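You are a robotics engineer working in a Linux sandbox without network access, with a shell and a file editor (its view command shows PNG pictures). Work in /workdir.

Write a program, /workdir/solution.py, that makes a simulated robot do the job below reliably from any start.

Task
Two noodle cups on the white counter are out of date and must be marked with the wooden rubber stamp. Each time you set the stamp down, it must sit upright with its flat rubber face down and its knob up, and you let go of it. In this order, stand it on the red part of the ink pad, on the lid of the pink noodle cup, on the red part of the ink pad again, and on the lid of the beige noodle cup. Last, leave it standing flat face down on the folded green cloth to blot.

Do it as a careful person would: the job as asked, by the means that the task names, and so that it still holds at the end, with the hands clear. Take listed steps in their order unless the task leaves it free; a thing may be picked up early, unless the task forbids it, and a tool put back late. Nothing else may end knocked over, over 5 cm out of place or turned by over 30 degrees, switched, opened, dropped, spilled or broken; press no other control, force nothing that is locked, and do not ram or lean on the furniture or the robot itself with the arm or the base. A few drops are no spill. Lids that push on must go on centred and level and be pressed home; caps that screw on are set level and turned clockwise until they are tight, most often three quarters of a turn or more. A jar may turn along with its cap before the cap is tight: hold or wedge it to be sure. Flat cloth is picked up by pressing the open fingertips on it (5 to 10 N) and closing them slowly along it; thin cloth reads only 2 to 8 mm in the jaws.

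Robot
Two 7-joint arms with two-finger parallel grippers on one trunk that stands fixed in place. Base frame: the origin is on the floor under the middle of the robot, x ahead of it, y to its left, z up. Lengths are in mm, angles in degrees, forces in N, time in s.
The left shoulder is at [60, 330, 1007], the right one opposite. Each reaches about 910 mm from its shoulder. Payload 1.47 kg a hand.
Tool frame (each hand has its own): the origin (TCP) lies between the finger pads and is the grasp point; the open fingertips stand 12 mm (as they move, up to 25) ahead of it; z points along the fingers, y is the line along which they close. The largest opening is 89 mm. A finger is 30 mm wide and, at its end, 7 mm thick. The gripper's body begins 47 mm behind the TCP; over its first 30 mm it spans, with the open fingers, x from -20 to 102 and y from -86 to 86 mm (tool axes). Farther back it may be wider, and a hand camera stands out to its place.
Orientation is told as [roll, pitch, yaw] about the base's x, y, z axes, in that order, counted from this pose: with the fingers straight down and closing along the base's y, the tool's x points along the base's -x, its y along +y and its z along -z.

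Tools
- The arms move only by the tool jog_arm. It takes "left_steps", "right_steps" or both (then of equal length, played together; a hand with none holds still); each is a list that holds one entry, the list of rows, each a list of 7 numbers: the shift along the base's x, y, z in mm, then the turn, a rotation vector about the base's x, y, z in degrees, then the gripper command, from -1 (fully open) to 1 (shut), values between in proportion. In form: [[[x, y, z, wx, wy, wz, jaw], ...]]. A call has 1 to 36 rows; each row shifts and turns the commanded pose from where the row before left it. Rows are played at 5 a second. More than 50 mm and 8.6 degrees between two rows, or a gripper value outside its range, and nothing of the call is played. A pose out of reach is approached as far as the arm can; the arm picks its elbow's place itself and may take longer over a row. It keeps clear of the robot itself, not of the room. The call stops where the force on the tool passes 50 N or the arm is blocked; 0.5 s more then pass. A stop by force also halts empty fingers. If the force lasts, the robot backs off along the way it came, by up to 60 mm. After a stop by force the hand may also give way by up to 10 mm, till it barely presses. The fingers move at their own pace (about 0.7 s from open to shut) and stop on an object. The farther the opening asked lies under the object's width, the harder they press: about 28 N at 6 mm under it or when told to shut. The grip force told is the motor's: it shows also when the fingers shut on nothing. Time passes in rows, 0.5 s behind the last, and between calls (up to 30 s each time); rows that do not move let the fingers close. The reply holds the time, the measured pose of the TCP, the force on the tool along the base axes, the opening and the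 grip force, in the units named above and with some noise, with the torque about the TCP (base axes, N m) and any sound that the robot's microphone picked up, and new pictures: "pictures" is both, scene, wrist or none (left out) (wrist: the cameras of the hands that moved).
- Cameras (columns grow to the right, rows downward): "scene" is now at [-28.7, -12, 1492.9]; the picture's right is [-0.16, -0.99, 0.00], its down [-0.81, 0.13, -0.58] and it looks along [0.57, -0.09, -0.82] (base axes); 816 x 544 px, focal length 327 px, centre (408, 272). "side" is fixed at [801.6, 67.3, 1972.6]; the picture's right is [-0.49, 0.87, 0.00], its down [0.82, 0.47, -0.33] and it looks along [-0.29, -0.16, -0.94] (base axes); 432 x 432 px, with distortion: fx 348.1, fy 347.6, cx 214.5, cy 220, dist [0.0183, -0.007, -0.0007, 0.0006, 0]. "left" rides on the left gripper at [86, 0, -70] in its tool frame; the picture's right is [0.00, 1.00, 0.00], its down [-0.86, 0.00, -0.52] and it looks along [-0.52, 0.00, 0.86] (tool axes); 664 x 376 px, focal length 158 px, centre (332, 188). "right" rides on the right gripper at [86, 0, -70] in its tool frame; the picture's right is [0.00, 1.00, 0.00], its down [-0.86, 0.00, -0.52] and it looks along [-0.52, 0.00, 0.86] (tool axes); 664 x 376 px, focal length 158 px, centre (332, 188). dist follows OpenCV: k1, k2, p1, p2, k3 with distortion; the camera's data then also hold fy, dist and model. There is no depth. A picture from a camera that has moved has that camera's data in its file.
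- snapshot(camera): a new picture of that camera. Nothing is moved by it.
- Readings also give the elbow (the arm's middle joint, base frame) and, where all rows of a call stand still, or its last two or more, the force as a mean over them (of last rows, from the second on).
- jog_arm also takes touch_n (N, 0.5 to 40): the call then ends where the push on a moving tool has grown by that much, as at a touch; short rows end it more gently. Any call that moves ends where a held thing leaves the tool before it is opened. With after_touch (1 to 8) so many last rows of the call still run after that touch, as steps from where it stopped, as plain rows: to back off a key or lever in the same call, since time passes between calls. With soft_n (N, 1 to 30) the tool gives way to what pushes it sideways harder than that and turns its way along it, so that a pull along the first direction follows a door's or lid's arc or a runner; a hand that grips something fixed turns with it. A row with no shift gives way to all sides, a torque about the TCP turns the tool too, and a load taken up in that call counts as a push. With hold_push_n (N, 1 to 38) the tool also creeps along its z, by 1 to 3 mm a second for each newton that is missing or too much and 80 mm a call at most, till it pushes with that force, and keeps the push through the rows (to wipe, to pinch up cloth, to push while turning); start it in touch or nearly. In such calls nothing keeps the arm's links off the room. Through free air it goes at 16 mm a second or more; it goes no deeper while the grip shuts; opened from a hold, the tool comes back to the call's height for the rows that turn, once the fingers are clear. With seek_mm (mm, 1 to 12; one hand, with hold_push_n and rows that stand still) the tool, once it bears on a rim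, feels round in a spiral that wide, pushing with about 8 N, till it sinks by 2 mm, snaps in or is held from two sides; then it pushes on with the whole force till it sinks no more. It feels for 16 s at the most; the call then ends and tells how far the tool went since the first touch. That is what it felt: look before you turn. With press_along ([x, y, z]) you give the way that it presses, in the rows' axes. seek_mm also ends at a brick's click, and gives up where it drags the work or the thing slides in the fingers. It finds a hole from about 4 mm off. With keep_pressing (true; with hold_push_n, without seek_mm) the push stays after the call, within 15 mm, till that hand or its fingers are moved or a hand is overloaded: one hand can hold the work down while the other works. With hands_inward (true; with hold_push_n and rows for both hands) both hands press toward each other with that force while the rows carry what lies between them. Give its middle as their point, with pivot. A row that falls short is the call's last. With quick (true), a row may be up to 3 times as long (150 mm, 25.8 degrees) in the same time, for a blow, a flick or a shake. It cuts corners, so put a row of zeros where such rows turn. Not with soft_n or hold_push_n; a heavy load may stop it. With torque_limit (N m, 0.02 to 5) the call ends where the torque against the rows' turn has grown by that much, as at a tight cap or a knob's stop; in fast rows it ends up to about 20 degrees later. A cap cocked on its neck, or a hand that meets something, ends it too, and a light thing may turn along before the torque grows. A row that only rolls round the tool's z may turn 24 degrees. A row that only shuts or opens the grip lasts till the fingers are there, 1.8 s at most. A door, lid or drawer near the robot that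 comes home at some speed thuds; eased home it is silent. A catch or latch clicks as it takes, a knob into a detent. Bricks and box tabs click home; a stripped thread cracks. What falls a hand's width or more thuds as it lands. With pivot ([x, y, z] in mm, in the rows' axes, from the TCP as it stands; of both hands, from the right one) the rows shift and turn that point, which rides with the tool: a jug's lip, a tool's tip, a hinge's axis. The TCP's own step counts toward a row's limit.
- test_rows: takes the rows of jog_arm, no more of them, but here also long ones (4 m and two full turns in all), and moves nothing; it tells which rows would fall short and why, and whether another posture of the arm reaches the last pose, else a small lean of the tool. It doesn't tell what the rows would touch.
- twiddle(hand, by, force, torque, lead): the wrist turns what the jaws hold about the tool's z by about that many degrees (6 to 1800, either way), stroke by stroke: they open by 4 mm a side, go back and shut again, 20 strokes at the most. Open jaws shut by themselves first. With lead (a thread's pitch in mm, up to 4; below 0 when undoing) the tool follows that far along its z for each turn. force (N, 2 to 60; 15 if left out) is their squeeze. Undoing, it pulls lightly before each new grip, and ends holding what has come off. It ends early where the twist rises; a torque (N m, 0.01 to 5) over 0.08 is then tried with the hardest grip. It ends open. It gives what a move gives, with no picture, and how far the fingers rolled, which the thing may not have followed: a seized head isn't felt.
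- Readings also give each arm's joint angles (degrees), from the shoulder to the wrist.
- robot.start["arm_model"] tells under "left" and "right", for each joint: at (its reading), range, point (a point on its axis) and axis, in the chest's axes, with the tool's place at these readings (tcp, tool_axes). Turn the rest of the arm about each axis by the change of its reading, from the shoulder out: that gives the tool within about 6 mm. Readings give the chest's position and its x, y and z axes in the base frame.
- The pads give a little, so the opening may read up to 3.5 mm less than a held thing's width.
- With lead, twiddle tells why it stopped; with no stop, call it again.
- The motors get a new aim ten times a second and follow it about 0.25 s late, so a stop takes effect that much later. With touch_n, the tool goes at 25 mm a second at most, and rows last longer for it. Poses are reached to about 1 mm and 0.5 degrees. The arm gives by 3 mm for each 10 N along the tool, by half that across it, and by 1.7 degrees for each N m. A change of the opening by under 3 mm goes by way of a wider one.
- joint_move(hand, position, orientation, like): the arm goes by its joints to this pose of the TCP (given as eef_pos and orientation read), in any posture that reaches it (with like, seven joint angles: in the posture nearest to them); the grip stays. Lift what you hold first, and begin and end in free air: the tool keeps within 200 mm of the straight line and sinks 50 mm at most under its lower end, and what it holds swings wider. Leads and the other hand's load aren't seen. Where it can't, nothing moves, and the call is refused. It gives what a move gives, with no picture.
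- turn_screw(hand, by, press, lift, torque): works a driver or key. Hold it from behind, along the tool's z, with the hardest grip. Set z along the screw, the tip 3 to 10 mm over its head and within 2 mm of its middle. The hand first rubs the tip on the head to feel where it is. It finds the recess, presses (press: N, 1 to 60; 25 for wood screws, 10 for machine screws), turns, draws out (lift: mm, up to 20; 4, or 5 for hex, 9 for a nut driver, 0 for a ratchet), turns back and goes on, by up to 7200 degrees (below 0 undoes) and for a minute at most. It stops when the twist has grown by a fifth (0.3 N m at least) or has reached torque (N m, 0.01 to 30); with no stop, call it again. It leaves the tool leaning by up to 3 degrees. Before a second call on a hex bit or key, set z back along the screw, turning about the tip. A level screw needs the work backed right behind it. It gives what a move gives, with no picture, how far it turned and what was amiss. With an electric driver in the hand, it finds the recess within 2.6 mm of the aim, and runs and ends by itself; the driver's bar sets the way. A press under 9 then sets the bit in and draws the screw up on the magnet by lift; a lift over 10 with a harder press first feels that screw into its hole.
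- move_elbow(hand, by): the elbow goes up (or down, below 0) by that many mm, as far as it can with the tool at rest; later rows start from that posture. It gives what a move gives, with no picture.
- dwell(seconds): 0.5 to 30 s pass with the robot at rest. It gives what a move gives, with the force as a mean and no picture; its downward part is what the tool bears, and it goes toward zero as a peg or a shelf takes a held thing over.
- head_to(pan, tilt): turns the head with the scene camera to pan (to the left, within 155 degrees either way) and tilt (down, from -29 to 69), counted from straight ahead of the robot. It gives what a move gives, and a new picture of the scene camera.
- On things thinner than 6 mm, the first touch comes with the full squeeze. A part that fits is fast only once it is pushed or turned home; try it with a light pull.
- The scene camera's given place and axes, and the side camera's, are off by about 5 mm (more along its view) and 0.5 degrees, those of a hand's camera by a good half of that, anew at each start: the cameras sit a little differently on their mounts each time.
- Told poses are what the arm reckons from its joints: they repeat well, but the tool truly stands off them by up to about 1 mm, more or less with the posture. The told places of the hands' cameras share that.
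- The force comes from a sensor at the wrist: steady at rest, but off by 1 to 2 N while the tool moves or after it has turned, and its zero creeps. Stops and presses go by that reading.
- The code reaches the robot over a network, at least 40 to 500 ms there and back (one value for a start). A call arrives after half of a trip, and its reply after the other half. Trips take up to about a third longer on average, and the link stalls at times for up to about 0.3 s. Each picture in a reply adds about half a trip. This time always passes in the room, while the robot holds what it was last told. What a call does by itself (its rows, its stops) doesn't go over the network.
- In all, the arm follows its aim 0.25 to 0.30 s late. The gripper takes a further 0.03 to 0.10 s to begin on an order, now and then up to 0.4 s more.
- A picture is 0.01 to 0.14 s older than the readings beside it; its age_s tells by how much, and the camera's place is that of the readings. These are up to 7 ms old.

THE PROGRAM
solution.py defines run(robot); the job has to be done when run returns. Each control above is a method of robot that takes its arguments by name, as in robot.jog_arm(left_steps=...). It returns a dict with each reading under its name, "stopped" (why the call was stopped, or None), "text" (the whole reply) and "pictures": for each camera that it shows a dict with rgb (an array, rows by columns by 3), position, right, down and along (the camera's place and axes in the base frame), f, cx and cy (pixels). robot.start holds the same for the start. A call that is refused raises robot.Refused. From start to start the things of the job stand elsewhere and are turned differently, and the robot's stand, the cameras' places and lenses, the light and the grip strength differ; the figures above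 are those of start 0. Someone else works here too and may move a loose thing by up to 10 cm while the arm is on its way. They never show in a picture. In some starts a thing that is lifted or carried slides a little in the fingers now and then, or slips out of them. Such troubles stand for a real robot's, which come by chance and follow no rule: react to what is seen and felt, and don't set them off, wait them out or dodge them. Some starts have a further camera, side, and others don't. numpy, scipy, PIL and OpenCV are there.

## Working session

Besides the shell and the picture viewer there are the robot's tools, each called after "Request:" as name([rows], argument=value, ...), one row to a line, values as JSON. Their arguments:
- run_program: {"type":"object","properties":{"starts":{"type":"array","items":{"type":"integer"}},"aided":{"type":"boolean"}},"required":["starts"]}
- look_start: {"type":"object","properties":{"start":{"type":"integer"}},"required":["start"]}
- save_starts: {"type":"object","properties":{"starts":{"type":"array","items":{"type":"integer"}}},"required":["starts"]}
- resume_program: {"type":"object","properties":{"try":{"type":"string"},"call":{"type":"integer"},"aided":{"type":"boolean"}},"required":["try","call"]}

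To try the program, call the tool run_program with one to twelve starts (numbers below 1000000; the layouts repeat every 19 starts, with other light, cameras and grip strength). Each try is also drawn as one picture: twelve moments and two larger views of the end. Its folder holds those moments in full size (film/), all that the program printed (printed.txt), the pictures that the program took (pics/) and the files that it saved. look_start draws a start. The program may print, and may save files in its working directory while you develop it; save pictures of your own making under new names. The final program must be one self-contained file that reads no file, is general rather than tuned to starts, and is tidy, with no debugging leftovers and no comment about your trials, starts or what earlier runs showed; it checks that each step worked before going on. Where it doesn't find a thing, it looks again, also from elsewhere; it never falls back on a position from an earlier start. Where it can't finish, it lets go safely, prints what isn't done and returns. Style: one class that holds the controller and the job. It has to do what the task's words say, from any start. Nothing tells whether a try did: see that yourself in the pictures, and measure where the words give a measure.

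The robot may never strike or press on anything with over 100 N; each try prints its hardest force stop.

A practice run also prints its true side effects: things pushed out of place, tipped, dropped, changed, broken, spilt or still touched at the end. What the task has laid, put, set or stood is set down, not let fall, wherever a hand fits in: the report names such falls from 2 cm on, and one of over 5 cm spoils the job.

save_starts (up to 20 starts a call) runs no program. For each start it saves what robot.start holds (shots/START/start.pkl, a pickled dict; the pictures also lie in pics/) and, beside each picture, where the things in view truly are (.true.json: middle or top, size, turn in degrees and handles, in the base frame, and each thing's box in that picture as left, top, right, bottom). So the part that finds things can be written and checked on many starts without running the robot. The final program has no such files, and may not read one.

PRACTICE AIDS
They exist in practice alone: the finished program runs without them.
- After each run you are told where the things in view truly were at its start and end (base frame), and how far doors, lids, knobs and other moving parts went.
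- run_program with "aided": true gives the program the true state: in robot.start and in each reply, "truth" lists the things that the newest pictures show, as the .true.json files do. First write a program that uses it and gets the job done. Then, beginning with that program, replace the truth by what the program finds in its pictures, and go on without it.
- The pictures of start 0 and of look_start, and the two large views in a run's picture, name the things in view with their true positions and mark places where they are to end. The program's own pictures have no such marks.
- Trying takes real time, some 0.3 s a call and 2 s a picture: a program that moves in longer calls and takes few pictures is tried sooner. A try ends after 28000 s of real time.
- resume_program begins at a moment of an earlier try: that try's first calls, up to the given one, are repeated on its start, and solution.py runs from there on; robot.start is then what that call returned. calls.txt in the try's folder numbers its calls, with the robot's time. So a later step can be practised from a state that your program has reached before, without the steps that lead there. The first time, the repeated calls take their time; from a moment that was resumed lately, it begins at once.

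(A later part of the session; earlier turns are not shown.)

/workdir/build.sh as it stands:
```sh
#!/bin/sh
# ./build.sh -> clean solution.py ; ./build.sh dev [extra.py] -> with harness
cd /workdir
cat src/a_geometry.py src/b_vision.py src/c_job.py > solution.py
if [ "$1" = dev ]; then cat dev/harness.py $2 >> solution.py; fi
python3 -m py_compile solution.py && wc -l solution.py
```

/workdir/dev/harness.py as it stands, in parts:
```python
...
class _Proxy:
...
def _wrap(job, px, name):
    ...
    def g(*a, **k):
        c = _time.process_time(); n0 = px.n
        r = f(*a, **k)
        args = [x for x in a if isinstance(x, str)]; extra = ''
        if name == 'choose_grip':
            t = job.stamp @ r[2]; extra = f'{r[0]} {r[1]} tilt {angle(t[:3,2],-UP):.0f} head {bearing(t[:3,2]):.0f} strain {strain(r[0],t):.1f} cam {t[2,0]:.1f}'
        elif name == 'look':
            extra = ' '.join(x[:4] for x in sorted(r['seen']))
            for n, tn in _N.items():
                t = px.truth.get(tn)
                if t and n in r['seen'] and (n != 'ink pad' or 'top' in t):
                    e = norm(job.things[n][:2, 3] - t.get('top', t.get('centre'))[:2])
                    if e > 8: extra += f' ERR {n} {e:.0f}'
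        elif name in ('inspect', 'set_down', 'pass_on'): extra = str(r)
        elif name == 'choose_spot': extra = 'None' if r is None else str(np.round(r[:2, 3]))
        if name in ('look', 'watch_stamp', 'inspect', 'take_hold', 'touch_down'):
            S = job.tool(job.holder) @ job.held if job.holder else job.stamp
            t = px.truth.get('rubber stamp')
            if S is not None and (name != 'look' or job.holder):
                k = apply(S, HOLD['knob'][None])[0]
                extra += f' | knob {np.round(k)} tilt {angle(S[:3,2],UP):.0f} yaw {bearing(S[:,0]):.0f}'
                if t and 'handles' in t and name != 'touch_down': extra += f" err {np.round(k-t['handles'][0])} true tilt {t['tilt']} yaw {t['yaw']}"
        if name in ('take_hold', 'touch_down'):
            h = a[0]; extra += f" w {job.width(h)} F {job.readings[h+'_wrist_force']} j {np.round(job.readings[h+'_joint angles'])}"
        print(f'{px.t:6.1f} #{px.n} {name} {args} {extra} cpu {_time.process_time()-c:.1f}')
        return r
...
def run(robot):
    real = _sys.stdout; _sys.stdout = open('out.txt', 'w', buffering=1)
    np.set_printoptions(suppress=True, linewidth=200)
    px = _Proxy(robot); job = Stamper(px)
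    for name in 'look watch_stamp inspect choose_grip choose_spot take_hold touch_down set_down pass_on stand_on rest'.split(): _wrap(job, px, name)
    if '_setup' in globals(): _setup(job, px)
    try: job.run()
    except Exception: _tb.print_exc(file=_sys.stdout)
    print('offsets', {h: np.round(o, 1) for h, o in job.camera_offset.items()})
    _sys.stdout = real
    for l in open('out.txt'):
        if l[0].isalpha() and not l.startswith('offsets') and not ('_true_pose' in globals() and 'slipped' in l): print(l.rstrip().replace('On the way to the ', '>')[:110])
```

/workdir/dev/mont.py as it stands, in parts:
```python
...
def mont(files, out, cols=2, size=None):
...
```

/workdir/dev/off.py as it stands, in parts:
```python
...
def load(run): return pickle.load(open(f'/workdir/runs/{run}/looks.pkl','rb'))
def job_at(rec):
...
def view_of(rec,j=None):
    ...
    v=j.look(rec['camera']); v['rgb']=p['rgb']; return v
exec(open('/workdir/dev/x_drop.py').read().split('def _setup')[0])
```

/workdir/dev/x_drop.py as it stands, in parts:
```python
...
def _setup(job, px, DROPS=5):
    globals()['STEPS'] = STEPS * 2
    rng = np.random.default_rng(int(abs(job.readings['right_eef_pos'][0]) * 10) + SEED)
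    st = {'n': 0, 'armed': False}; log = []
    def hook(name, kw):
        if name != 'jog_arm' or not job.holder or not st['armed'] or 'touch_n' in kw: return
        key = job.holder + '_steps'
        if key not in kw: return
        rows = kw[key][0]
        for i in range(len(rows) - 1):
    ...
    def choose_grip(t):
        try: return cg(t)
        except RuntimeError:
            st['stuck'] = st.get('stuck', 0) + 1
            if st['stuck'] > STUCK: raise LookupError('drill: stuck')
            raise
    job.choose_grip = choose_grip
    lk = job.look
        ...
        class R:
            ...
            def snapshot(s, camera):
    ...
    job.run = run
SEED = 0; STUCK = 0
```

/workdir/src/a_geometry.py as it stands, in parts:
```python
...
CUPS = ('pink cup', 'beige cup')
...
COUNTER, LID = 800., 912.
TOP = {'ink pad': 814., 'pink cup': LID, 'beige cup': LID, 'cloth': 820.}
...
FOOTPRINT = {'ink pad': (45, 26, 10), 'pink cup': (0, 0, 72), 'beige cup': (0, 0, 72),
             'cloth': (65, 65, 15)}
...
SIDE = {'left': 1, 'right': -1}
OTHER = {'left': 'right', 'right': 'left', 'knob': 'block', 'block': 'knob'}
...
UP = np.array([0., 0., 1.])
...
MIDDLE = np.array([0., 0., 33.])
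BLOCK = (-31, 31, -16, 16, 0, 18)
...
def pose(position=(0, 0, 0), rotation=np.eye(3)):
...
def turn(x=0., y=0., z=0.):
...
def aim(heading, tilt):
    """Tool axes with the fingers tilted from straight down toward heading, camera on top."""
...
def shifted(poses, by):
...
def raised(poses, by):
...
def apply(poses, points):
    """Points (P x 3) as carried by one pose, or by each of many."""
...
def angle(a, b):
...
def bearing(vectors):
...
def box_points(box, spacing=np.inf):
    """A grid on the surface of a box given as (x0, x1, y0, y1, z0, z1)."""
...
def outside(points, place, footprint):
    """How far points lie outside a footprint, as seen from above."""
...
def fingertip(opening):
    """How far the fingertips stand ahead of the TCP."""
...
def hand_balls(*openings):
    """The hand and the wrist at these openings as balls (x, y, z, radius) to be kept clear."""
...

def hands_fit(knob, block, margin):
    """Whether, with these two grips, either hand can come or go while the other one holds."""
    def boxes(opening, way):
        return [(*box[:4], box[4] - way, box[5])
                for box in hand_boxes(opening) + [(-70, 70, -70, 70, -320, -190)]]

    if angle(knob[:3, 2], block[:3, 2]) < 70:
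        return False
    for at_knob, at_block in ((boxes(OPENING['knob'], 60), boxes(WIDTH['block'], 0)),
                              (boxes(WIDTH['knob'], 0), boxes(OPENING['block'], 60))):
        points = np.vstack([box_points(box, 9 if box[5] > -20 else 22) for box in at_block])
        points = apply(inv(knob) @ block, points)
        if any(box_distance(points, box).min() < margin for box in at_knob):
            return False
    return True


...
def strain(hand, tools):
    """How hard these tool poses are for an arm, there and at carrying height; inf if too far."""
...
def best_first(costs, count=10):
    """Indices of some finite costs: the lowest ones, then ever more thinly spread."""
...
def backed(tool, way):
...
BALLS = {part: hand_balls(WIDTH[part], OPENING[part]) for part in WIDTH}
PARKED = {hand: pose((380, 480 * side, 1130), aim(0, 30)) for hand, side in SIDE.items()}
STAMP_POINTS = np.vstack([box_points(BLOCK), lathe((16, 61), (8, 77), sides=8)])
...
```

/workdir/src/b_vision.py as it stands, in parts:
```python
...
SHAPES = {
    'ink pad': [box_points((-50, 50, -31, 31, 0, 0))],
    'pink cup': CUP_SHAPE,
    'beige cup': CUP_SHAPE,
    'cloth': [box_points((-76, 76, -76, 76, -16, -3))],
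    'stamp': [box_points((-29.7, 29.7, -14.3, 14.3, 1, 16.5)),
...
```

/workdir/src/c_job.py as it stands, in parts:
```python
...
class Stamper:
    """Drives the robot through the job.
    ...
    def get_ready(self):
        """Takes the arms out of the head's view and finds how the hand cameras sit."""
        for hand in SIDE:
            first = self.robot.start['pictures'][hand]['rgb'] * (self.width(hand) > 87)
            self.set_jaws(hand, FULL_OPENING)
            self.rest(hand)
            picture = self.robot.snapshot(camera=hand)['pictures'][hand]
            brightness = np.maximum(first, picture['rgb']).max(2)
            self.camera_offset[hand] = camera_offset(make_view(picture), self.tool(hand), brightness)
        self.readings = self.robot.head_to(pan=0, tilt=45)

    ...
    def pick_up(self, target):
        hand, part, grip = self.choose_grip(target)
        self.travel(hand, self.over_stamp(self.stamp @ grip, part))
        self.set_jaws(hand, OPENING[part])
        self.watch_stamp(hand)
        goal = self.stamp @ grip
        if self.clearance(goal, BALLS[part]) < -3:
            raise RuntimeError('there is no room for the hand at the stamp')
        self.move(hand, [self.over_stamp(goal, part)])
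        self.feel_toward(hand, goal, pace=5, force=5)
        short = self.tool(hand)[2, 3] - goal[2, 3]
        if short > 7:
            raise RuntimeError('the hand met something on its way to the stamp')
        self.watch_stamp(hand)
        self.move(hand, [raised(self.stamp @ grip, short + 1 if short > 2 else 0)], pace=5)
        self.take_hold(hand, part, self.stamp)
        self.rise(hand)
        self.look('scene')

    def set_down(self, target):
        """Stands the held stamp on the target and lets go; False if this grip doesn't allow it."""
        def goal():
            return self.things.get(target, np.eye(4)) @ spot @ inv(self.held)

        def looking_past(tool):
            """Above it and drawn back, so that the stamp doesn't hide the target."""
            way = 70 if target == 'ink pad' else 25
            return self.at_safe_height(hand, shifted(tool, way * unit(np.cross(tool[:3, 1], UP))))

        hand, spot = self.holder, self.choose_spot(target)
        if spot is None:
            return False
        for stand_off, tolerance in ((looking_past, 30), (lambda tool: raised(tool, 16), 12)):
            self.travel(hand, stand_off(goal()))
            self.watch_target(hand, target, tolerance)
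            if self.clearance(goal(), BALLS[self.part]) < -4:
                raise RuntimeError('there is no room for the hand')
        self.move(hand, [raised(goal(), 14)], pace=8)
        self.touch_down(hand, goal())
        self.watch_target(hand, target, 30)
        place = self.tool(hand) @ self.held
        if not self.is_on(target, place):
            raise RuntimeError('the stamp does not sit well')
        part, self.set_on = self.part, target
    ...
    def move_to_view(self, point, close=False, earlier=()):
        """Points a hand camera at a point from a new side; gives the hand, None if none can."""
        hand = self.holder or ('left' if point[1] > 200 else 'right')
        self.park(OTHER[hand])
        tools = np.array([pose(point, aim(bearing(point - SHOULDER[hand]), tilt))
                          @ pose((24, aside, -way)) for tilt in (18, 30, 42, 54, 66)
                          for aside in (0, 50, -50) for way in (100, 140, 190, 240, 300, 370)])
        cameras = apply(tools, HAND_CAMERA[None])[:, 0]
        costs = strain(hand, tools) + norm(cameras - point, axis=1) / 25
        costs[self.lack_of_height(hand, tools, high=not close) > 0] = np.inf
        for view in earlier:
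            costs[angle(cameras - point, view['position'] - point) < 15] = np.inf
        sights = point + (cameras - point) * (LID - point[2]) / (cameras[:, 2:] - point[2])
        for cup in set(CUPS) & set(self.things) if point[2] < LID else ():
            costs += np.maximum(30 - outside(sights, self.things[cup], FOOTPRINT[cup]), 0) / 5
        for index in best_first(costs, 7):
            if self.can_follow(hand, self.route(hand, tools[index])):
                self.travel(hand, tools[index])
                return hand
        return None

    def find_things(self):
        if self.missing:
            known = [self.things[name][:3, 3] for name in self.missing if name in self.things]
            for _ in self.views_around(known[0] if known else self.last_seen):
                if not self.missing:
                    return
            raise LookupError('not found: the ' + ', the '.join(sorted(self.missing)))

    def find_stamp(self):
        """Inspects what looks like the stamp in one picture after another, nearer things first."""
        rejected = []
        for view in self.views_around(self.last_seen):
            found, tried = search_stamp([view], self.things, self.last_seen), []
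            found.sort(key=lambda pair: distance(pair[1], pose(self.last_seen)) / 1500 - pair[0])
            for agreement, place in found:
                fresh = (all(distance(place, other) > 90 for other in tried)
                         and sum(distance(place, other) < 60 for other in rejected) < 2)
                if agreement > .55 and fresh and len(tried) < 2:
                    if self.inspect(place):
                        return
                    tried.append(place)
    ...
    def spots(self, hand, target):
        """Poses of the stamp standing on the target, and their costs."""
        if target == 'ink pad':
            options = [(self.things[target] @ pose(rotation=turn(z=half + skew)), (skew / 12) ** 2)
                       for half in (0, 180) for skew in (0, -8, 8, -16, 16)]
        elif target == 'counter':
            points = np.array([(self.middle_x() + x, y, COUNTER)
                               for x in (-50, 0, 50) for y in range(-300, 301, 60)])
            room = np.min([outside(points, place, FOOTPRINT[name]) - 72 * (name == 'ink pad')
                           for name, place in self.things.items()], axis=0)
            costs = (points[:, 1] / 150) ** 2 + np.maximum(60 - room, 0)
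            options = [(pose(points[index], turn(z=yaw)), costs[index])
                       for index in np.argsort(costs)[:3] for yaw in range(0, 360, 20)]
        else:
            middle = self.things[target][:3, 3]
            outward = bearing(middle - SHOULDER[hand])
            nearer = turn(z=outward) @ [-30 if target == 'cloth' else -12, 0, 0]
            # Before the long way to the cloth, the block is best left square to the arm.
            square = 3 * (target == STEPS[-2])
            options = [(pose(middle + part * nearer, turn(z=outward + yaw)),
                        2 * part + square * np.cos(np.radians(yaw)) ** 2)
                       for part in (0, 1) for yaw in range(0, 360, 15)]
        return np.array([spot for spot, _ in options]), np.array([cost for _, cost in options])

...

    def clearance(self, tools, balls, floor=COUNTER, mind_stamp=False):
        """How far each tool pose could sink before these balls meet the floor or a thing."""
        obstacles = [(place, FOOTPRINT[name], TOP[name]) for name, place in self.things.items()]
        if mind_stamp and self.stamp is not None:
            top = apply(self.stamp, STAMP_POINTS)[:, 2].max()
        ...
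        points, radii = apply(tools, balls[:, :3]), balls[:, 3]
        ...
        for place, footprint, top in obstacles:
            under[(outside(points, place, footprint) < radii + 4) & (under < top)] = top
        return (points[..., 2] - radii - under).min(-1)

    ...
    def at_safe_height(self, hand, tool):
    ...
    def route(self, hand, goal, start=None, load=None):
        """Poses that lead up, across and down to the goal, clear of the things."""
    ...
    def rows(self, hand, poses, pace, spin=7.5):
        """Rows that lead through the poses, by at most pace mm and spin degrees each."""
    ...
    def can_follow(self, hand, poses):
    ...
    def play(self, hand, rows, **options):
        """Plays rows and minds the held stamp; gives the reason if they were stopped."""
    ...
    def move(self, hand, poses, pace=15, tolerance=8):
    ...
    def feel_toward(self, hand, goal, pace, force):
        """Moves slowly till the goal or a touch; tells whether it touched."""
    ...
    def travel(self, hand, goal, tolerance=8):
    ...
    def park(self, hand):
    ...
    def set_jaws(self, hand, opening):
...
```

Request:
run_program(starts=[1,5,6,7], aided=true)

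```text
start 1: the program ran to its end; ended at 78 s after 63 calls; force stops 0; side effects: stamp tipped; stamp was dropped, not set down; rubber stamp was let fall 15 cm into its place; picture: runs/013_start1/film.png
truly, at the start (base frame, mm): rubber stamp middle [602.0, -30.0, 839.0], turned 119.0 degrees; ink pad top [714.0, -145.0, 814.0], turned -86.0 degrees; prawn noodle cup middle [716.0, 35.0, 856.0], turned -178.0 degrees; mushroom noodle cup middle [736.0, -309.0, 856.0], turned -118.0 degrees; folded cleaning cloth middle [665.0, 257.0, 810.0], turned -153.0 degrees
truly, at the end (base frame, mm): rubber stamp middle [742.0, -242.0, 816.0], turned -110.0 degrees; ink pad top [714.0, -143.0, 814.0], turned -87.0 degrees; prawn noodle cup middle [716.0, 35.0, 856.0], turned -178.0 degrees; mushroom noodle cup middle [736.0, -312.0, 856.0], turned -116.0 degrees; folded cleaning cloth middle [665.0, 257.0, 810.0], turned -153.0 degrees
truly, parts that move: biscuit price key slides from 0 (shut) to 2 (open) mm: -0 at the start, -0 to -0 on the way, -0 at the end; rusk price key slides from 0 (shut) to 2 (open) mm: -0 at the start, -0 to -0 on the way, -0 at the end; left counter drawer slides from 0 (shut) to 380 (open) mm: 0 at the start, 0 to 0 on the way, 0 at the end; shop scale tare button slides from 0 (shut) to 2 (open) mm: -0 at the start, -0 to -0 on the way, -0 at the end; sweets price key slides from 0 (shut) to 2 (open) mm: -0 at the start, -0 to -0 on the way, -0 at the end; print key slides from 0 (shut) to 2 (open) mm: -0 at the start, -0 to -0 on the way, -0 at the end; printer lid turns from 0 (shut) to 105 (open) degrees: -0 at the start, -0 to -0 on the way, -0 at the end
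DROP 1 near [ 705.  -98. 1007.] call 46
FOUND [742.0, -242.0, 816.0] tilt 89 err [-1. -1.  0.] axis err 1 est tilt 90
Stopped: drill: stuck. Not done: standing the stamp on the pink cup, then the ink pad, then the beige cup, the

start 5: the program ran to its end; ended at 397 s after 337 calls; force stops 0; side effects: stamp tipped; stamp was dropped, not set down; rubber stamp was let fall 16 cm into its place; picture: runs/013_start5/film.png
truly, at the start (base frame, mm): rubber stamp middle [603.0, -12.0, 839.0], turned 124.0 degrees; ink pad top [651.0, -165.0, 814.0], turned 92.0 degrees; prawn noodle cup middle [720.0, 45.0, 856.0], turned -91.0 degrees; mushroom noodle cup middle [597.0, -330.0, 856.0], turned -147.0 degrees; folded cleaning cloth middle [570.0, 333.0, 810.0], turned 136.0 degrees
truly, at the end (base frame, mm): rubber stamp middle [658.0, 126.0, 816.0], turned -78.0 degrees; ink pad top [651.0, -164.0, 814.0], turned 92.0 degrees; prawn noodle cup middle [720.0, 45.0, 856.0], turned -91.0 degrees; mushroom noodle cup middle [597.0, -330.0, 856.0], turned -147.0 degrees; folded cleaning cloth middle [570.0, 333.0, 810.0], turned 136.0 degrees; scan key middle [665.0, 560.0, 829.0], slid to -0.0 (shut 0.0, open 2.0); price checker middle [680.0, 560.0, 814.0], turned -90.0 degrees
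truly, parts that move: scan key slides from 0 (shut) to 2 (open) mm: -0 at the start, -0 to -0 on the way, -0 at the end; rusk price key slides from 0 (shut) to 2 (open) mm: -0 at the start, -0 to -0 on the way, -0 at the end; sweets price key slides from 0 (shut) to 2 (open) mm: -0 at the start, -0 to -0 on the way, -0 at the end; biscuit price key slides from 0 (shut) to 2 (open) mm: -0 at the start, -0 to -0 on the way, -0 at the end; print key slides from 0 (shut) to 2 (open) mm: -0 at the start, -0 to -0 on the way, -0 at the end; shop scale tare button slides from 0 (shut) to 2 (open) mm: -0 at the start, -0 to -0 on the way, -0 at the end; left counter drawer slides from 0 (shut) to 380 (open) mm: 0 at the start, 0 to 0 on the way, 0 at the end; printer lid turns from 0 (shut) to 105 (open) degrees: -0 at the start, -0 to -0 on the way, -0 at the end
DROP 1 near [ 646. -163.  900.] call 27
DROP 2 near [ 607. -179.  966.] call 70
FOUND [593.0, -110.0, 817.0] tilt 94 err [-1. -0.  0.] axis err 3 est tilt 90
DROP 3 near [ 646. -167.  954.] call 132
FOUND [652.0, -165.0, 853.0] tilt 0 err [-0.  1.  0.] axis err 0 est tilt 0
DROP 4 near [ 555.  206. 1005.] call 174
FOUND [594.0, 117.0, 816.0] tilt 89 err [-2.  1.  0.] axis err 1 est tilt 90
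DROP 5 near [ 589.   11. 1008.] call 238
FOUND [658.0, 126.0, 816.0] tilt 89 err [-2.  2.  0.] axis err 2 est tilt 90
>ink pad: there is no room for the hand at the stamp.
FOUND [658.0, 126.0, 816.0] tilt 89 err [-2.  2.  0.] axis err 2 est tilt 90
Stopped: drill: stuck. Not done: standing the stamp on the ink pad, then the pink cup, then the ink pad, then

start 6: the program ran to its end; ended at 85 s after 64 calls; force stops 0; side effects: stamp tipped; stamp was dropped, not set down; rubber stamp was let fall 16 cm into its place; picture: runs/013_start6/film.png
truly, at the start (base frame, mm): rubber stamp middle [614.0, -56.0, 839.0], turned 132.0 degrees; ink pad top [543.0, -179.0, 814.0], turned -98.0 degrees; prawn noodle cup middle [769.0, 27.0, 856.0], turned -99.0 degrees; mushroom noodle cup middle [677.0, -355.0, 856.0], turned 110.0 degrees; folded cleaning cloth middle [702.0, 251.0, 810.0], turned 150.0 degrees; ink pad middle [579.0, -184.0, 808.0], turned -98.0 degrees
truly, at the end (base frame, mm): rubber stamp middle [763.0, -46.0, 816.0], turned 112.0 degrees; ink pad top [543.0, -179.0, 814.0], turned -98.0 degrees; prawn noodle cup middle [769.0, 27.0, 856.0], turned -99.0 degrees; mushroom noodle cup middle [677.0, -355.0, 856.0], turned 110.0 degrees; folded cleaning cloth middle [702.0, 251.0, 810.0], turned 150.0 degrees
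truly, parts that move: rusk price key slides from 0 (shut) to 2 (open) mm: -0 at the start, -0 to -0 on the way, -0 at the end; sweets price key slides from 0 (shut) to 2 (open) mm: -0 at the start, -0 to -0 on the way, -0 at the end; biscuit price key slides from 0 (shut) to 2 (open) mm: -0 at the start, -0 to -0 on the way, -0 at the end; print key slides from 0 (shut) to 2 (open) mm: -0 at the start, -0 to -0 on the way, -0 at the end; left counter drawer slides from 0 (shut) to 380 (open) mm: 0 at the start, 0 to 0 on the way, 0 at the end; shop scale tare button slides from 0 (shut) to 2 (open) mm: -0 at the start, -0 to -0 on the way, -0 at the end; printer lid turns from 0 (shut) to 105 (open) degrees: -0 at the start, -0 to -0 on the way, -0 at the end
DROP 1 near [ 539. -179.  898.] call 29
DROP 2 near [ 657.  -66. 1006.] call 47
FOUND [763.0, -46.0, 816.0] tilt 89 err [-1. -0.  0.] axis err 1 est tilt 90
Stopped: drill: stuck. Not done: standing the stamp on the pink cup, then the ink pad, then the beige cup, the

start 7: the program ran to its end; ended at 325 s after 231 calls; force stops 0; side effects: stamp tipped; stamp was dropped, not set down; rubber stamp was let fall 14 cm into its place; picture: runs/013_start7/film.png
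truly, at the start (base frame, mm): rubber stamp middle [671.0, 10.0, 839.0], turned -109.0 degrees; ink pad top [631.0, -221.0, 814.0], turned 114.0 degrees; prawn noodle cup middle [780.0, 70.0, 856.0], turned -90.0 degrees; mushroom noodle cup middle [736.0, -470.0, 856.0], turned 175.0 degrees; folded cleaning cloth middle [607.0, 326.0, 810.0], turned -16.0 degrees; ink pad middle [598.0, -236.0, 808.0], turned 114.0 degrees
truly, at the end (base frame, mm): rubber stamp middle [740.0, -404.0, 823.0], turned 167.0 degrees; ink pad top [631.0, -221.0, 814.0], turned 115.0 degrees; prawn noodle cup middle [780.0, 70.0, 856.0], turned -90.0 degrees; mushroom noodle cup middle [736.0, -473.0, 856.0], turned 174.0 degrees; folded cleaning cloth middle [607.0, 326.0, 810.0], turned -16.0 degrees
truly, parts that move: biscuit price key slides from 0 (shut) to 2 (open) mm: -0 at the start, -0 to -0 on the way, -0 at the end; rusk price key slides from 0 (shut) to 2 (open) mm: -0 at the start, -0 to -0 on the way, -0 at the end; sweets price key slides from 0 (shut) to 2 (open) mm: -0 at the start, -0 to -0 on the way, -0 at the end; print key slides from 0 (shut) to 2 (open) mm: -0 at the start, -0 to -0 on the way, -0 at the end; shop scale tare button slides from 0 (shut) to 2 (open) mm: -0 at the start, -0 to -0 on the way, -0 at the end; left counter drawer slides from 0 (shut) to 380 (open) mm: 0 at the start, 0 to 0 on the way, 0 at the end; printer lid turns from 0 (shut) to 105 (open) degrees: -0 at the start, -0 to -0 on the way, -0 at the end; right counter drawer slides from 0 (shut) to 380 (open) mm: 0 at the start, 0 to 0 on the way, 0 at the end
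DROP 1 near [ 591. -252.  971.] call 27
FOUND [625.0, -352.0, 816.0] tilt 89 err [-0.  1.  0.] axis err 1 est tilt 90
DROP 2 near [776.  69. 996.] call 92
FOUND [755.0, 76.0, 951.0] tilt 0 err [-1.  1.  0.] axis err 0 est tilt 0
DROP 3 near [ 612. -140. 1006.] call 149
FOUND [706.0, -132.0, 816.0] tilt 89 err [-1.  0.  0.] axis err 0 est tilt 90
DROP 4 near [ 663. -336. 1008.] call 214
FOUND [740.0, -404.0, 823.0] tilt 109 err [-0.  0. -1.] axis err 2 est tilt 110
Stopped: drill: stuck. Not done: standing the stamp on the beige cup, then the cloth, then the ink pad, then t
```

```bash
cd /workdir; cat > dev/o3.py <<'E'
exec(open('/workdir/dev/off.py').read())
ims=[]
for run in ('013_start1','013_start5','013_start6','013_start7'):
    L=load(run); R=[r for r in L if r['stamp'] is not None and r['stamp'][2,2]<.8 and r['camera'] in SIDE]
    ims+=[view_of(r)['rgb'][...,::-1].copy() for r in R[-2:]]
    j=job_at(R[-1]); print(run)
    for c in CUPS: print('  ',c,np.round(norm(apply(j.stamp,np.array([[0,0,61],[0,0,9.],[31,0,9],[-31,0,9]]))[:,:2]-j.things[c][:2,3],axis=1)))
mont(ims,'/workdir/my/m.png',2)
E
python3 dev/o3.py; grep -A32 "DROP 2" runs/013_start5/out.txt | cut -c1-200
```

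```text
013_start1
   pink cup [293. 272. 242. 301.]
   beige cup [ 68.  83. 110.  60.]
013_start5
   pink cup [ 96. 120.  98. 146.]
   beige cup [468. 451. 421. 481.]
013_start6
   pink cup [ 65.  90. 114.  71.]
   beige cup [333. 302. 277. 329.]
013_start7
   pink cup [477. 479. 480. 478.]
   beige cup [71. 71. 75. 68.]
DROP 2 near [ 607. -179.  966.] call 70
    ! 70 ['heard: thud'] None
On the way to the ink pad: the stamp slipped out of the fingers.
  88.3 #73 look ['right'] beig ink  pink cpu 0.1
  91.9 #76 look ['right'] beig ink  pink cpu 0.1
  94.0 #79 look ['right'] beig ink  pink cpu 0.1
  97.3 #82 look ['right'] beig clot ink  cpu 0.1
  99.0 #85 look ['right'] beig ink  cpu 0.1
  99.0 #85 inspect [] True | knob [602. -91. 816.] tilt 90 yaw 152 err [-1. -0.  0.] true tilt 94 yaw 152.0 cpu 1.8
FOUND [593.0, -110.0, 817.0] tilt 94 err [-1. -0.  0.] axis err 3 est tilt 90
  99.0 #86 choose_grip ['ink pad'] right block tilt 12 head 62 strain 0.9 cam 0.2 cpu 0.7
 104.4 #89 look ['right'] ink  cpu 0.1
 104.4 #89 watch_stamp ['right']  | knob [603. -92. 816.] tilt 90 yaw 152 err [-0. -1.  0.] true tilt 94 yaw 152.0 cpu 0.2
 108.1 #92 look ['right'] ink  cpu 0.1
 108.1 #92 watch_stamp ['right']  | knob [602. -92. 816.] tilt 90 yaw 152 err [-1. -1.  0.] true tilt 94 yaw 152.0 cpu 0.1
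 111.3 #94 take_hold ['right', 'block']  | knob [603. -92. 816.] tilt 90 yaw 152 err [-1. -2.  0.] true tilt 94 yaw 152.0 w 61.9 F [0.7, -0.2, 3.4] j [ -6.  22.  26. 118.  -1.  34. -44.] cpu 0.0
 113.6 #96 look ['scene'] beig clot ink  pink | knob [602. -92. 952.] tilt 90 yaw 152 err [-1. -2.  1.] true tilt 94 yaw 152.0 cpu 0.1
 113.6 #96 choose_spot ['ink pad'] None cpu 0.0
 113.6 #96 set_down ['ink pad'] False cpu 0.0
 122.9 #102 look ['right'] clot pink | knob [654.  -7. 995.] tilt 44 yaw 120 err [ 6.  5. -6.] true tilt 39 yaw 120.0 cpu 0.2
 122.9 #103 look ['left'] beig clot ink  pink | knob [654.  -7. 995.] tilt 44 yaw 120 err [ 6.  5. -6.] true tilt 39 yaw 120.0 cpu 0.1
 129.3 #106 take_hold ['left', 'knob']  | knob [ 648.  -10. 1001.] tilt 40 yaw 121 err [0. 1. 0.] true tilt 40 yaw 120.0 w 30.8 F [0.4, -1.7, 0.4] j [18. 31.  7. 74. 24. 64.  9.] cpu 0.0
 140.8 #110 rest ['right']  cpu 0.0
 140.8 #110 pass_on ['ink pad'] True cpu 0.7
 140.8 #111 choose_spot ['ink pad'] [-0.  0.] cpu 0.0
 143.6 #113 look ['left'] beig ink  pink | knob [ 601. -115.  998.] tilt 0 yaw 91 err [ 0. -0. -0.] true tilt 0 yaw 91.0 cpu 0.1
 146.1 #115 look ['left'] beig ink  | knob [ 650. -164.  891.] tilt 0 yaw 92 err [ 0. -1. -0.] true tilt 1 yaw 92.0 cpu 0.2
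 150.8 #117 touch_down ['left']  | knob [ 652. -166.  875.] tilt 0 yaw 91 w 30.8 F [0.3, 0.0, 0.6] j [36. 44.  5. 83. -2. 17. -4.] cpu 0.0
 150.8 #118 look ['left'] beig ink  | knob [ 652. -166.  875.] tilt 0 yaw 91 err [ 0. -0.  0.] true tilt 1 yaw 91.0 cpu 0.2
 154.2 #121 look ['left'] beig ink  pink cpu 0.1
 154.2 #121 watch_stamp ['left']  | knob [ 651. -167.  875.] tilt 0 yaw 90 err [-1. -1.  0.] true tilt 0 yaw 91.0 cpu 0.1
 154.2 #121 set_down ['ink pad'] True cpu 0.7
 154.2 #121 stand_on ['ink pad']  cpu 6.0
```

View /workdir/my/m.png

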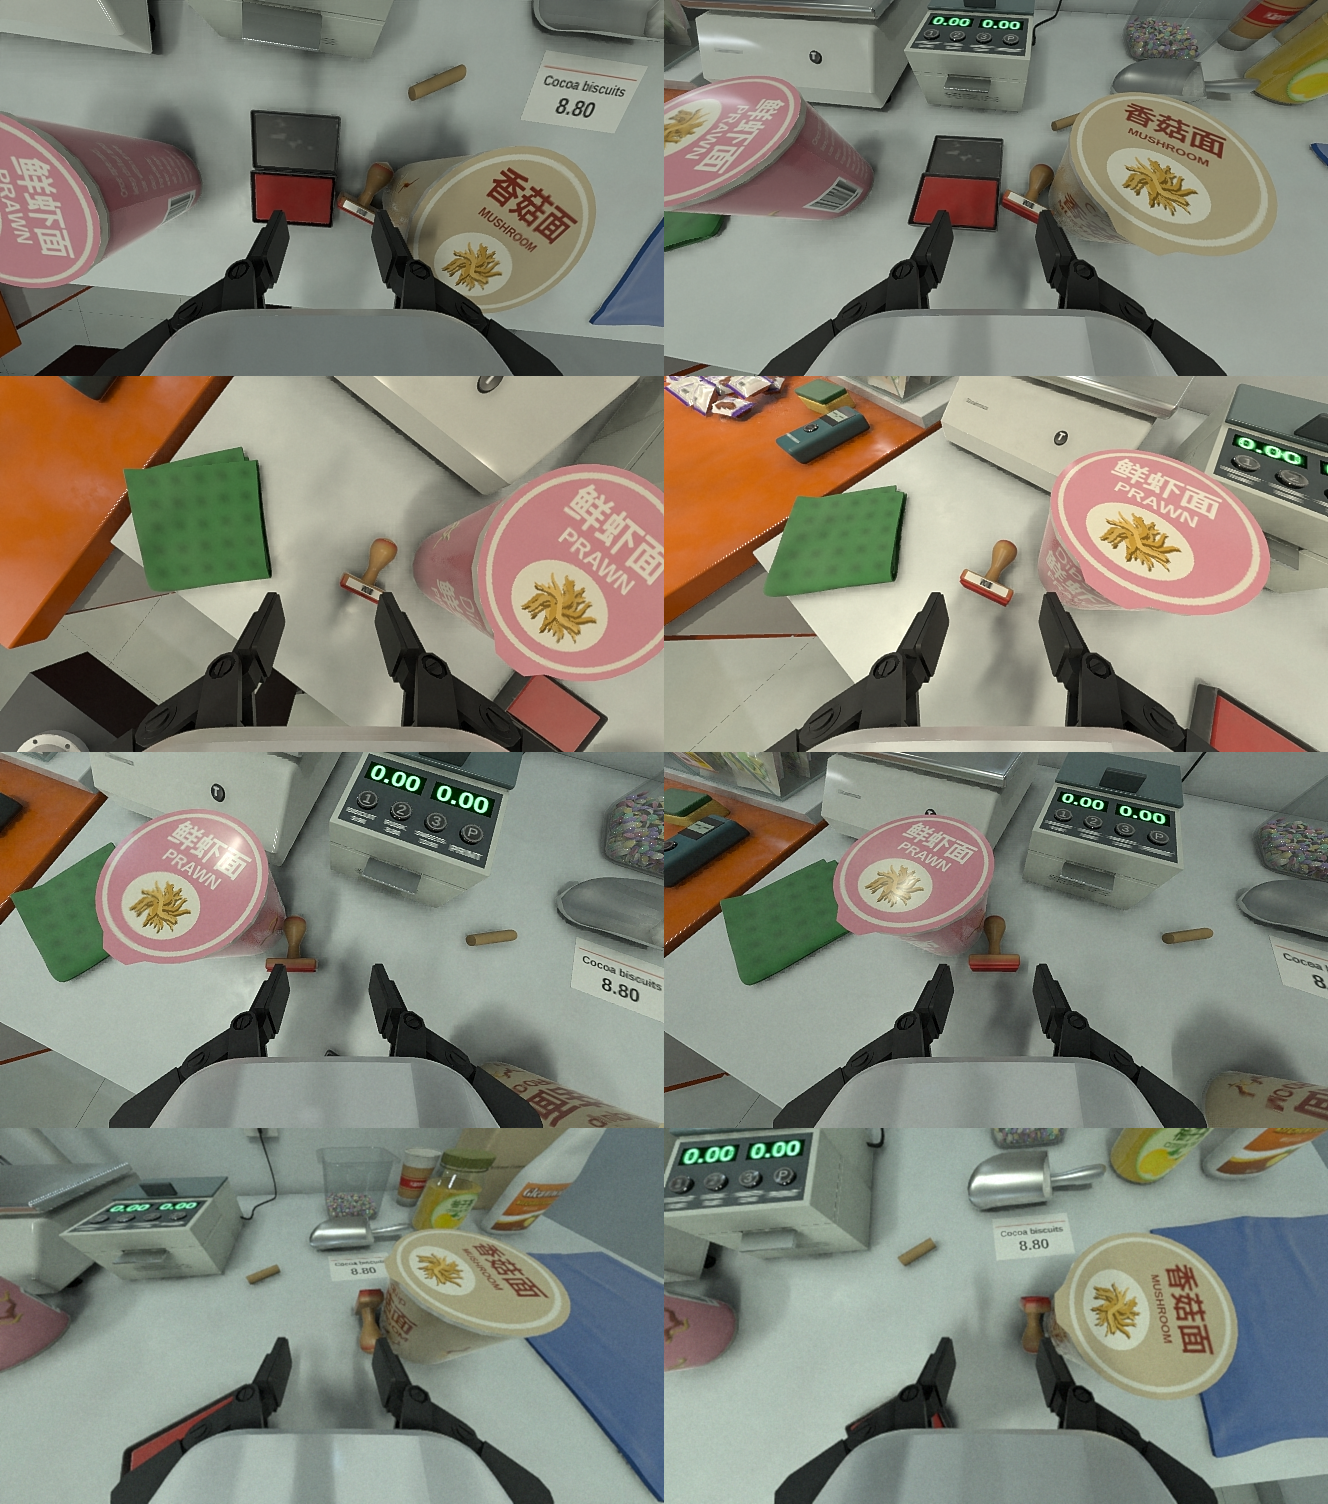

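```bash
cd /workdir; python3 - <<'E'
def sub(s,a,b):
    assert s.count(a)==1,(s.count(a),a); return s.replace(a,b)
p='src/a_geometry.py'; s=open(p).read()
s=sub(s,"PARKED =","SHUT_BALLS = hand_balls(0)\nPARKED =")
s=sub(s,'''def hands_fit(''','''def pointing_at(points):
    """Poses of the shut hand, leaning every way, with its lowest edge on one of the points."""
    edges = {0: (-15, 0), 90: (0, 7), -90: (0, -7)}
    return np.array([pose(point, aim(heading, tilt) @ turn(z=roll)) @ pose((-x, -y, -fingertip(0)))
                     for point in points for heading in range(0, 360, 20)
                     for tilt in (15, 30, 45, 60) for roll, (x, y) in edges.items()])


def cup_gap(cup, tools, balls):
    """How near these balls come to a cup's tapering wall."""
    local = apply(tools, balls[:, :3]) - cup[:3, 3]
    wall = norm(local[..., :2], axis=-1) - 68 - .17 * np.minimum(local[..., 2], 0)
    return (np.maximum(wall, local[..., 2] - 3) - balls[:, 3]).min(-1)


def hands_fit(''')
open(p,'w').write(s)

p='src/c_job.py'; s=open(p).read()
i=s.index('        def looking_past'); j=s.index('        hand, spot = self.holder')
s=s[:i]+s[j:]
s=sub(s,'''        for stand_off, tolerance in ((looking_past, 30), (lambda tool: raised(tool, 16), 12)):
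            self.travel(hand, stand_off(goal()))
''','''        for height, tolerance in ((LID + 26 - TOP.get(target, COUNTER), 30), (16, 12)):
            self.travel(hand, raised(goal(), height))
''')
s=sub(s,"self.clearance(goal(), BALLS[self.part]) < -4","self.clearance(goal(), BALLS[self.part], margin=0) < -4")
s=sub(s,"self.clearance(goal, BALLS[part]) < -3","self.clearance(goal, BALLS[part], margin=0) < -4")
s=sub(s,"floor=COUNTER, mind_stamp=False):","floor=COUNTER, margin=4, mind_stamp=False):")
s=sub(s,"< radii + 4)","< radii + margin)")
s=sub(s,'''        hand, part, grip = self.choose_grip(target)
''','''        plan = self.choose_grip(target)
        if plan is None:
            self.draw_out()
            raise RuntimeError('no hand could take the stamp where it was')
        hand, part, grip = plan
''')
s=sub(s,'''        for hand in SIDE:
            self.park(hand)
        raise RuntimeError('no hand can take the stamp where it is')
''','''        return None

    def choose_pull(self):
        """A way to draw the resting stamp toward open space: hand, tool pose and shift."""
        pulls = np.array([turn(z=way) @ [75, 0, 0] for way in range(0, 360, 15)])
        middle = apply(self.stamp, MIDDLE[None])
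        pull = pulls[sum(self.crowding(middle + part * pulls) for part in (.3, .6, 1)).argmin()]
        block = apply(self.stamp, box_points(BLOCK, 12))
        top = block[block[:, 2] > block[:, 2].max() - 4]
        tools = pointing_at(.7 * top + .3 * top.mean(0))
        gap = np.min([cup_gap(self.things[cup], shifted(tools, part * pull), SHUT_BALLS)
                      for cup in CUPS for part in (0, .5, 1)], axis=0)
        free = (gap > 0) & (self.clearance(backed(tools, 50), SHUT_BALLS) > 0)
        free &= self.clearance(tools, SHUT_BALLS, margin=-np.inf) > 0
        costs = np.array([strain(hand, tools) + np.maximum(10 - gap, 0) / 2 for hand in SIDE])
        for index in best_first(np.where(free, costs, np.inf)):
            hand, tool = list(SIDE)[index // len(tools)], tools[index % len(tools)]
            self.park(OTHER[hand])
            if self.can_follow(hand, self.route(hand, backed(tool, 50)) + [tool, shifted(tool, pull)]):
                return hand, tool, pull
        raise RuntimeError('no hand can get at the stamp')
''')
s=sub(s,'''    def set_down(self, target):''','''    def draw_out(self):
        """Draws a fallen stamp into the open, with the shut fingertips on its block."""
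        if angle(self.stamp[:3, 2], UP) < 9:
            return
        hand, tool, pull = self.choose_pull()
        self.travel(hand, self.at_safe_height(hand, backed(tool, 50)))
        self.set_jaws(hand, 0)
        self.move(hand, [backed(tool, 50)])
        self.feel_toward(hand, raised(tool, 7), pace=5, force=3)
        if self.feel_toward(hand, raised(tool, -10), pace=1.5, force=2):
            self.play(hand, self.rows(hand, [shifted(self.tool(hand), pull)], pace=6),
                      hold_push_n=3, press_along=[0, 0, -1])
        self.move(hand, [backed(raised(self.tool(hand), 8), 50)], pace=10)

    def set_down(self, target):''')
s=sub(s,'''            room = np.min([outside(points, place, FOOTPRINT[name]) - 72 * (name == 'ink pad')
                           for name, place in self.things.items()], axis=0)
            costs = (points[:, 1] / 150) ** 2 + np.maximum(60 - room, 0)
''','''            costs = (points[:, 1] / 150) ** 2 + self.crowding(points)
''')
s=sub(s,'''    def clearance(self,''','''    def crowding(self, points):
        """How badly the stamp would be placed at these points: near a thing or an edge."""
        reach = {'ink pad': (45, 98, 50), 'cloth': (65, 65, 55)}  # with the pad's open lid
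        near = sum(np.maximum(-outside(points, place, reach.get(name, (0, 0, 160))), 0)
                   for name, place in self.things.items())
        depths = np.vstack([apply(place, SHAPES[name][0]) for name, place in self.things.items()])[:, 0]
        x = points[:, 0]
        return near + 4 * np.abs(x - np.clip(x, depths.min() + 70, depths.max() - 50))

    def clearance(self,''')
open(p,'w').write(s)

p='dev/harness.py'; s=open(p).read()
s=sub(s,"if name == 'choose_grip':","if name == 'choose_pull': extra = f'{r[0]} tilt {angle(r[1][:3,2],-UP):.0f} head {bearing(r[1][:3,2]):.0f} at {np.round(r[1][:3,3])} pull {np.round(r[2])}'\n        elif name == 'choose_grip' and r:")
s=sub(s,"inspect choose_grip","inspect choose_pull draw_out choose_grip")
open(p,'w').write(s)
p='dev/x_drop.py'; s=open(p).read()
s=sub(s,'''        try: return cg(t)
        except RuntimeError:
            st['stuck'] = st.get('stuck', 0) + 1
            if st['stuck'] > STUCK: raise LookupError('drill: stuck')
            raise
''','''        r = cg(t); st['stuck'] = 0 if r else st.get('stuck', 0) + 1
        if st['stuck'] > STUCK: raise LookupError('drill: stuck')
        return r
''')
s=sub(s,"STUCK = 0","STUCK = 4")
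open(p,'w').write(s)
E
cat > dev/o5.py <<'E'
exec(open('/workdir/dev/off.py').read())
import time
def d(t): return f'[tilt {angle(t[:3,2],-UP):.0f} head {bearing(t[:3,2]):.0f} camz {t[2,0]:.1f} yz {t[2,1]:.1f}]'
e=pointing_at([np.zeros(3)]); print([np.round(apply(t,box_points((-15,15,-7,7,0,fingertip(0))))[:,2].min(),1) for t in e[:6]])
for run in ('012_start4','013_start1','013_start5','013_start6','013_start7'):
    L=load(run); R=[r for r in L if r['stamp'] is not None and r['stamp'][2,2]<.8 and r['camera'] in SIDE]
    j=job_at(R[-1]); j.park=lambda h:None; j.can_follow=lambda *a:True; t=time.time()
    try:
        h,tool,pull=j.choose_pull(); print(run,h,d(tool),np.round(tool[:3,3]),np.round(pull),strain(h,tool),[cup_gap(j.things[c],tool,SHUT_BALLS).round() for c in CUPS],round(time.time()-t,1))
    except RuntimeError as x: print(run,x)
E
python3 dev/o5.py
```

```text
[np.float64(0.0), np.float64(0.0), np.float64(0.0), np.float64(0.0), np.float64(-0.0), np.float64(-0.0)]
012_start4 no hand can get at the stamp
013_start1 right [tilt 45 head -20 camz 0.7 yz 0.0] [ 708. -208.  860.] [-75.   0.   0.] 0.8310207875512392 [np.float64(61.0), np.float64(13.0)] 0.7
013_start5 left [tilt 30 head -20 camz 0.5 yz 0.0] [620. 126. 861.] [-53.  53.   0.] 0.004376512558934455 [np.float64(20.0), np.float64(310.0)] 0.7
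013_start6 right [tilt 30 head 40 camz 0.5 yz 0.0] [732. -65. 861.] [-19. -72.   0.] 0.16390195900023521 [np.float64(13.0), np.float64(63.0)] 0.7
013_start7 right [tilt 60 head -80 camz 0.0 yz 0.9] [ 757. -378.  881.] [19. 72.  0.] 4.21477016832817 [np.float64(77.0), np.float64(2.0)] 0.2
```

```bash
cd /workdir; python3 - <<'E'
def sub(s,a,b):
    assert s.count(a)==1,(s.count(a),a); return s.replace(a,b)
p='src/c_job.py'; s=open(p).read()
s=sub(s,'''        block = apply(self.stamp, box_points(BLOCK, 12))
        top = block[block[:, 2] > block[:, 2].max() - 4]
''','''        block, up = box_points(BLOCK, 16), self.stamp[2, :3]
        heights = block @ (up * (np.abs(up) == np.abs(up).max()))
        top = apply(self.stamp, block[heights == heights.max()])  # the side that faces up most
''')
open(p,'w').write(s)
E
python3 dev/o5.py; ./build.sh dev dev/x_drop.py; grep -n "DROP\|inspect" runs/013_start6/out.txt | cut -c1-80
```

```text
[np.float64(0.0), np.float64(0.0), np.float64(0.0), np.float64(0.0), np.float64(-0.0), np.float64(-0.0)]
012_start4 left [tilt 45 head -60 camz 0.7 yz 0.0] [ 673. -256.  871.] [75.  0.  0.] 1.893536088319447 [np.float64(35.0), np.float64(15.0)] 0.7
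013_start1 right [tilt 45 head -20 camz 0.7 yz 0.0] [ 708. -208.  860.] [-75.   0.   0.] 0.8310207875512392 [np.float64(61.0), np.float64(13.0)] 0.5
013_start5 right [tilt 30 head 40 camz 0.5 yz 0.0] [623. 142. 861.] [-53.  53.   0.] 0.004376976675470288 [np.float64(14.0), np.float64(202.0)] 0.4
013_start6 right [tilt 30 head 40 camz 0.5 yz 0.0] [733. -68. 861.] [-19. -72.   0.] 0.1688862606925367 [np.float64(15.0), np.float64(63.0)] 0.3
013_start7 right [tilt 60 head -80 camz 0.0 yz 0.9] [ 749. -377.  878.] [19. 72.  0.] 4.035120484321112 [np.float64(77.0), np.float64(3.0)] 0.3
1373 solution.py
7:  15.1 #13 inspect [] True | knob [613. -55. 861.] tilt 0 yaw -48 err [-1.  1.
19:DROP 1 near [ 539. -179.  898.] call 29
34:DROP 2 near [ 657.  -66. 1006.] call 47
42:  75.5 #62 inspect [] True | knob [783. -38. 816.] tilt 90 yaw 112 err [-1. -
```

Request:
resume_program(try="013_start6", call=50, aided=true)

```text
start 6: the program ran to its end; ended at 69 s after 2 calls; force stops 0; side effects: stamp tipped; stamp was dropped, not set down; rubber stamp was let fall 16 cm into its place; picture: runs/014_start6/film.png
truly, at the start (base frame, mm): rubber stamp middle [614.0, -56.0, 839.0], turned 132.0 degrees; ink pad top [543.0, -179.0, 814.0], turned -98.0 degrees; prawn noodle cup middle [769.0, 27.0, 856.0], turned -99.0 degrees; mushroom noodle cup middle [677.0, -355.0, 856.0], turned 110.0 degrees; folded cleaning cloth middle [702.0, 251.0, 810.0], turned 150.0 degrees; ink pad middle [579.0, -184.0, 808.0], turned -98.0 degrees
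truly, at the end (base frame, mm): rubber stamp middle [763.0, -46.0, 816.0], turned 112.0 degrees; ink pad top [543.0, -179.0, 814.0], turned -98.0 degrees; prawn noodle cup middle [769.0, 27.0, 856.0], turned -99.0 degrees; mushroom noodle cup middle [677.0, -355.0, 856.0], turned 110.0 degrees; folded cleaning cloth middle [702.0, 251.0, 810.0], turned 150.0 degrees
truly, parts that move: rusk price key slides from 0 (shut) to 2 (open) mm: -0 at the start, -0 to -0 on the way, -0 at the end; sweets price key slides from 0 (shut) to 2 (open) mm: -0 at the start, -0 to -0 on the way, -0 at the end; biscuit price key slides from 0 (shut) to 2 (open) mm: -0 at the start, -0 to -0 on the way, -0 at the end; print key slides from 0 (shut) to 2 (open) mm: -0 at the start, -0 to -0 on the way, -0 at the end; left counter drawer slides from 0 (shut) to 380 (open) mm: 0 at the start, 0 to 0 on the way, 0 at the end; shop scale tare button slides from 0 (shut) to 2 (open) mm: -0 at the start, -0 to -0 on the way, -0 at the end; printer lid turns from 0 (shut) to 105 (open) degrees: -0 at the start, -0 to -0 on the way, -0 at the end
Stopped: 'left'. Not done: standing the stamp on the ink pad, then the pink cup, then the ink pad, then the be
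```

```bash
cd /workdir; python3 - <<'E'
def sub(s,a,b):
    assert s.count(a)==1,(s.count(a),a); return s.replace(a,b)
p='dev/harness.py'; s=open(p).read()
s=sub(s,"    px = _Proxy(robot); job = Stamper(px)\n","""    px = _Proxy(robot)
    if 'left' not in robot.start['pictures']:
        px.start = dict(robot.dwell(seconds=1)); px.start['pictures'] = {h: robot.snapshot(camera=h)['pictures'][h] for h in SIDE}
    job = Stamper(px); gu = job.give_up
    def give_up():
        if _sys.exc_info()[0] in (KeyError, IndexError): _tb.print_exc(file=_sys.stdout)
        gu()
    job.give_up = give_up
""")
open(p,'w').write(s)
E
sed -i 's/DROPS=5/DROPS=0/; s/= STEPS \* 2/= STEPS * 2 if DROPS else STEPS[:1]/' dev/x_drop.py; ./build.sh dev dev/x_drop.py; for r in 012_start4 013_start1 013_start5 013_start6 013_start7; do echo $r $(tail -n 9 runs/$r/calls.txt | tr '\n' ';'); done; sed -n 27,31p runs/012_start4/calls.txt
```

```text
1380 solution.py
012_start4 330 364.9 s snapshot;331 366.9 s test_rows;332 368.9 s jog_arm;333 369.0 s snapshot;334 369.4 s test_rows;335 371.1 s jog_arm;336 371.2 s snapshot;337 375.6 s jog_arm;338 376.8 s joint_move;
013_start1 55 62.2 s snapshot;56 63.7 s test_rows;57 65.9 s jog_arm;58 66.0 s snapshot;59 66.2 s test_rows;60 68.2 s jog_arm;61 68.3 s snapshot;62 76.2 s jog_arm;63 77.9 s joint_move;
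013_start5 328 379.6 s snapshot;329 380.7 s test_rows;330 383.0 s jog_arm;331 383.1 s snapshot;332 383.4 s test_rows;333 386.0 s jog_arm;334 386.1 s snapshot;335 395.4 s jog_arm;336 397.2 s joint_move;
013_start6 56 70.2 s snapshot;57 71.3 s test_rows;58 73.6 s jog_arm;59 73.8 s snapshot;60 74.2 s test_rows;61 75.5 s jog_arm;62 75.7 s snapshot;63 84.0 s jog_arm;64 85.1 s joint_move;
013_start7 223 305.7 s snapshot;224 307.2 s test_rows;225 309.8 s jog_arm;226 310.0 s snapshot;227 310.5 s test_rows;228 313.2 s jog_arm;229 313.4 s snapshot;230 320.5 s jog_arm;231 324.8 s joint_move;
27 36.6 s jog_arm
28 36.8 s snapshot
29 38.7 s test_rows
30 40.8 s jog_arm
31 40.9 s snapshot
```

Request:
resume_program(try="013_start6", call=63, aided=true)

```text
start 6: the program ran to its end; ended at 203 s after 84 calls; force stops 0; side effects: none; picture: runs/015_start6/film.png
truly, at the start (base frame, mm): rubber stamp middle [614.0, -56.0, 839.0], turned 132.0 degrees; ink pad top [543.0, -179.0, 814.0], turned -98.0 degrees; prawn noodle cup middle [769.0, 27.0, 856.0], turned -99.0 degrees; mushroom noodle cup middle [677.0, -355.0, 856.0], turned 110.0 degrees; folded cleaning cloth middle [702.0, 251.0, 810.0], turned 150.0 degrees; ink pad middle [579.0, -184.0, 808.0], turned -98.0 degrees
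truly, at the end (base frame, mm): rubber stamp middle [546.0, -181.0, 853.0], turned 82.0 degrees; ink pad top [543.0, -179.0, 814.0], turned -98.0 degrees; prawn noodle cup middle [769.0, 27.0, 856.0], turned -99.0 degrees; mushroom noodle cup middle [677.0, -355.0, 856.0], turned 110.0 degrees; folded cleaning cloth middle [702.0, 251.0, 810.0], turned 150.0 degrees
truly, parts that move: biscuit price key slides from 0 (shut) to 2 (open) mm: -0 at the start, -0 to -0 on the way, -0 at the end; rusk price key slides from 0 (shut) to 2 (open) mm: -0 at the start, -0 to -0 on the way, -0 at the end; sweets price key slides from 0 (shut) to 2 (open) mm: -0 at the start, -0 to -0 on the way, -0 at the end; print key slides from 0 (shut) to 2 (open) mm: -0 at the start, -0 to -0 on the way, -0 at the end; shop scale tare button slides from 0 (shut) to 2 (open) mm: -0 at the start, -0 to -0 on the way, -0 at the end; left counter drawer slides from 0 (shut) to 380 (open) mm: 0 at the start, 0 to 0 on the way, 0 at the end; printer lid turns from 0 (shut) to 105 (open) degrees: -0 at the start, -0 to -0 on the way, -0 at the end
>ink pad: no hand could take the stamp where it was.
Both cups are stamped and the stamp stands on the cloth.
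```

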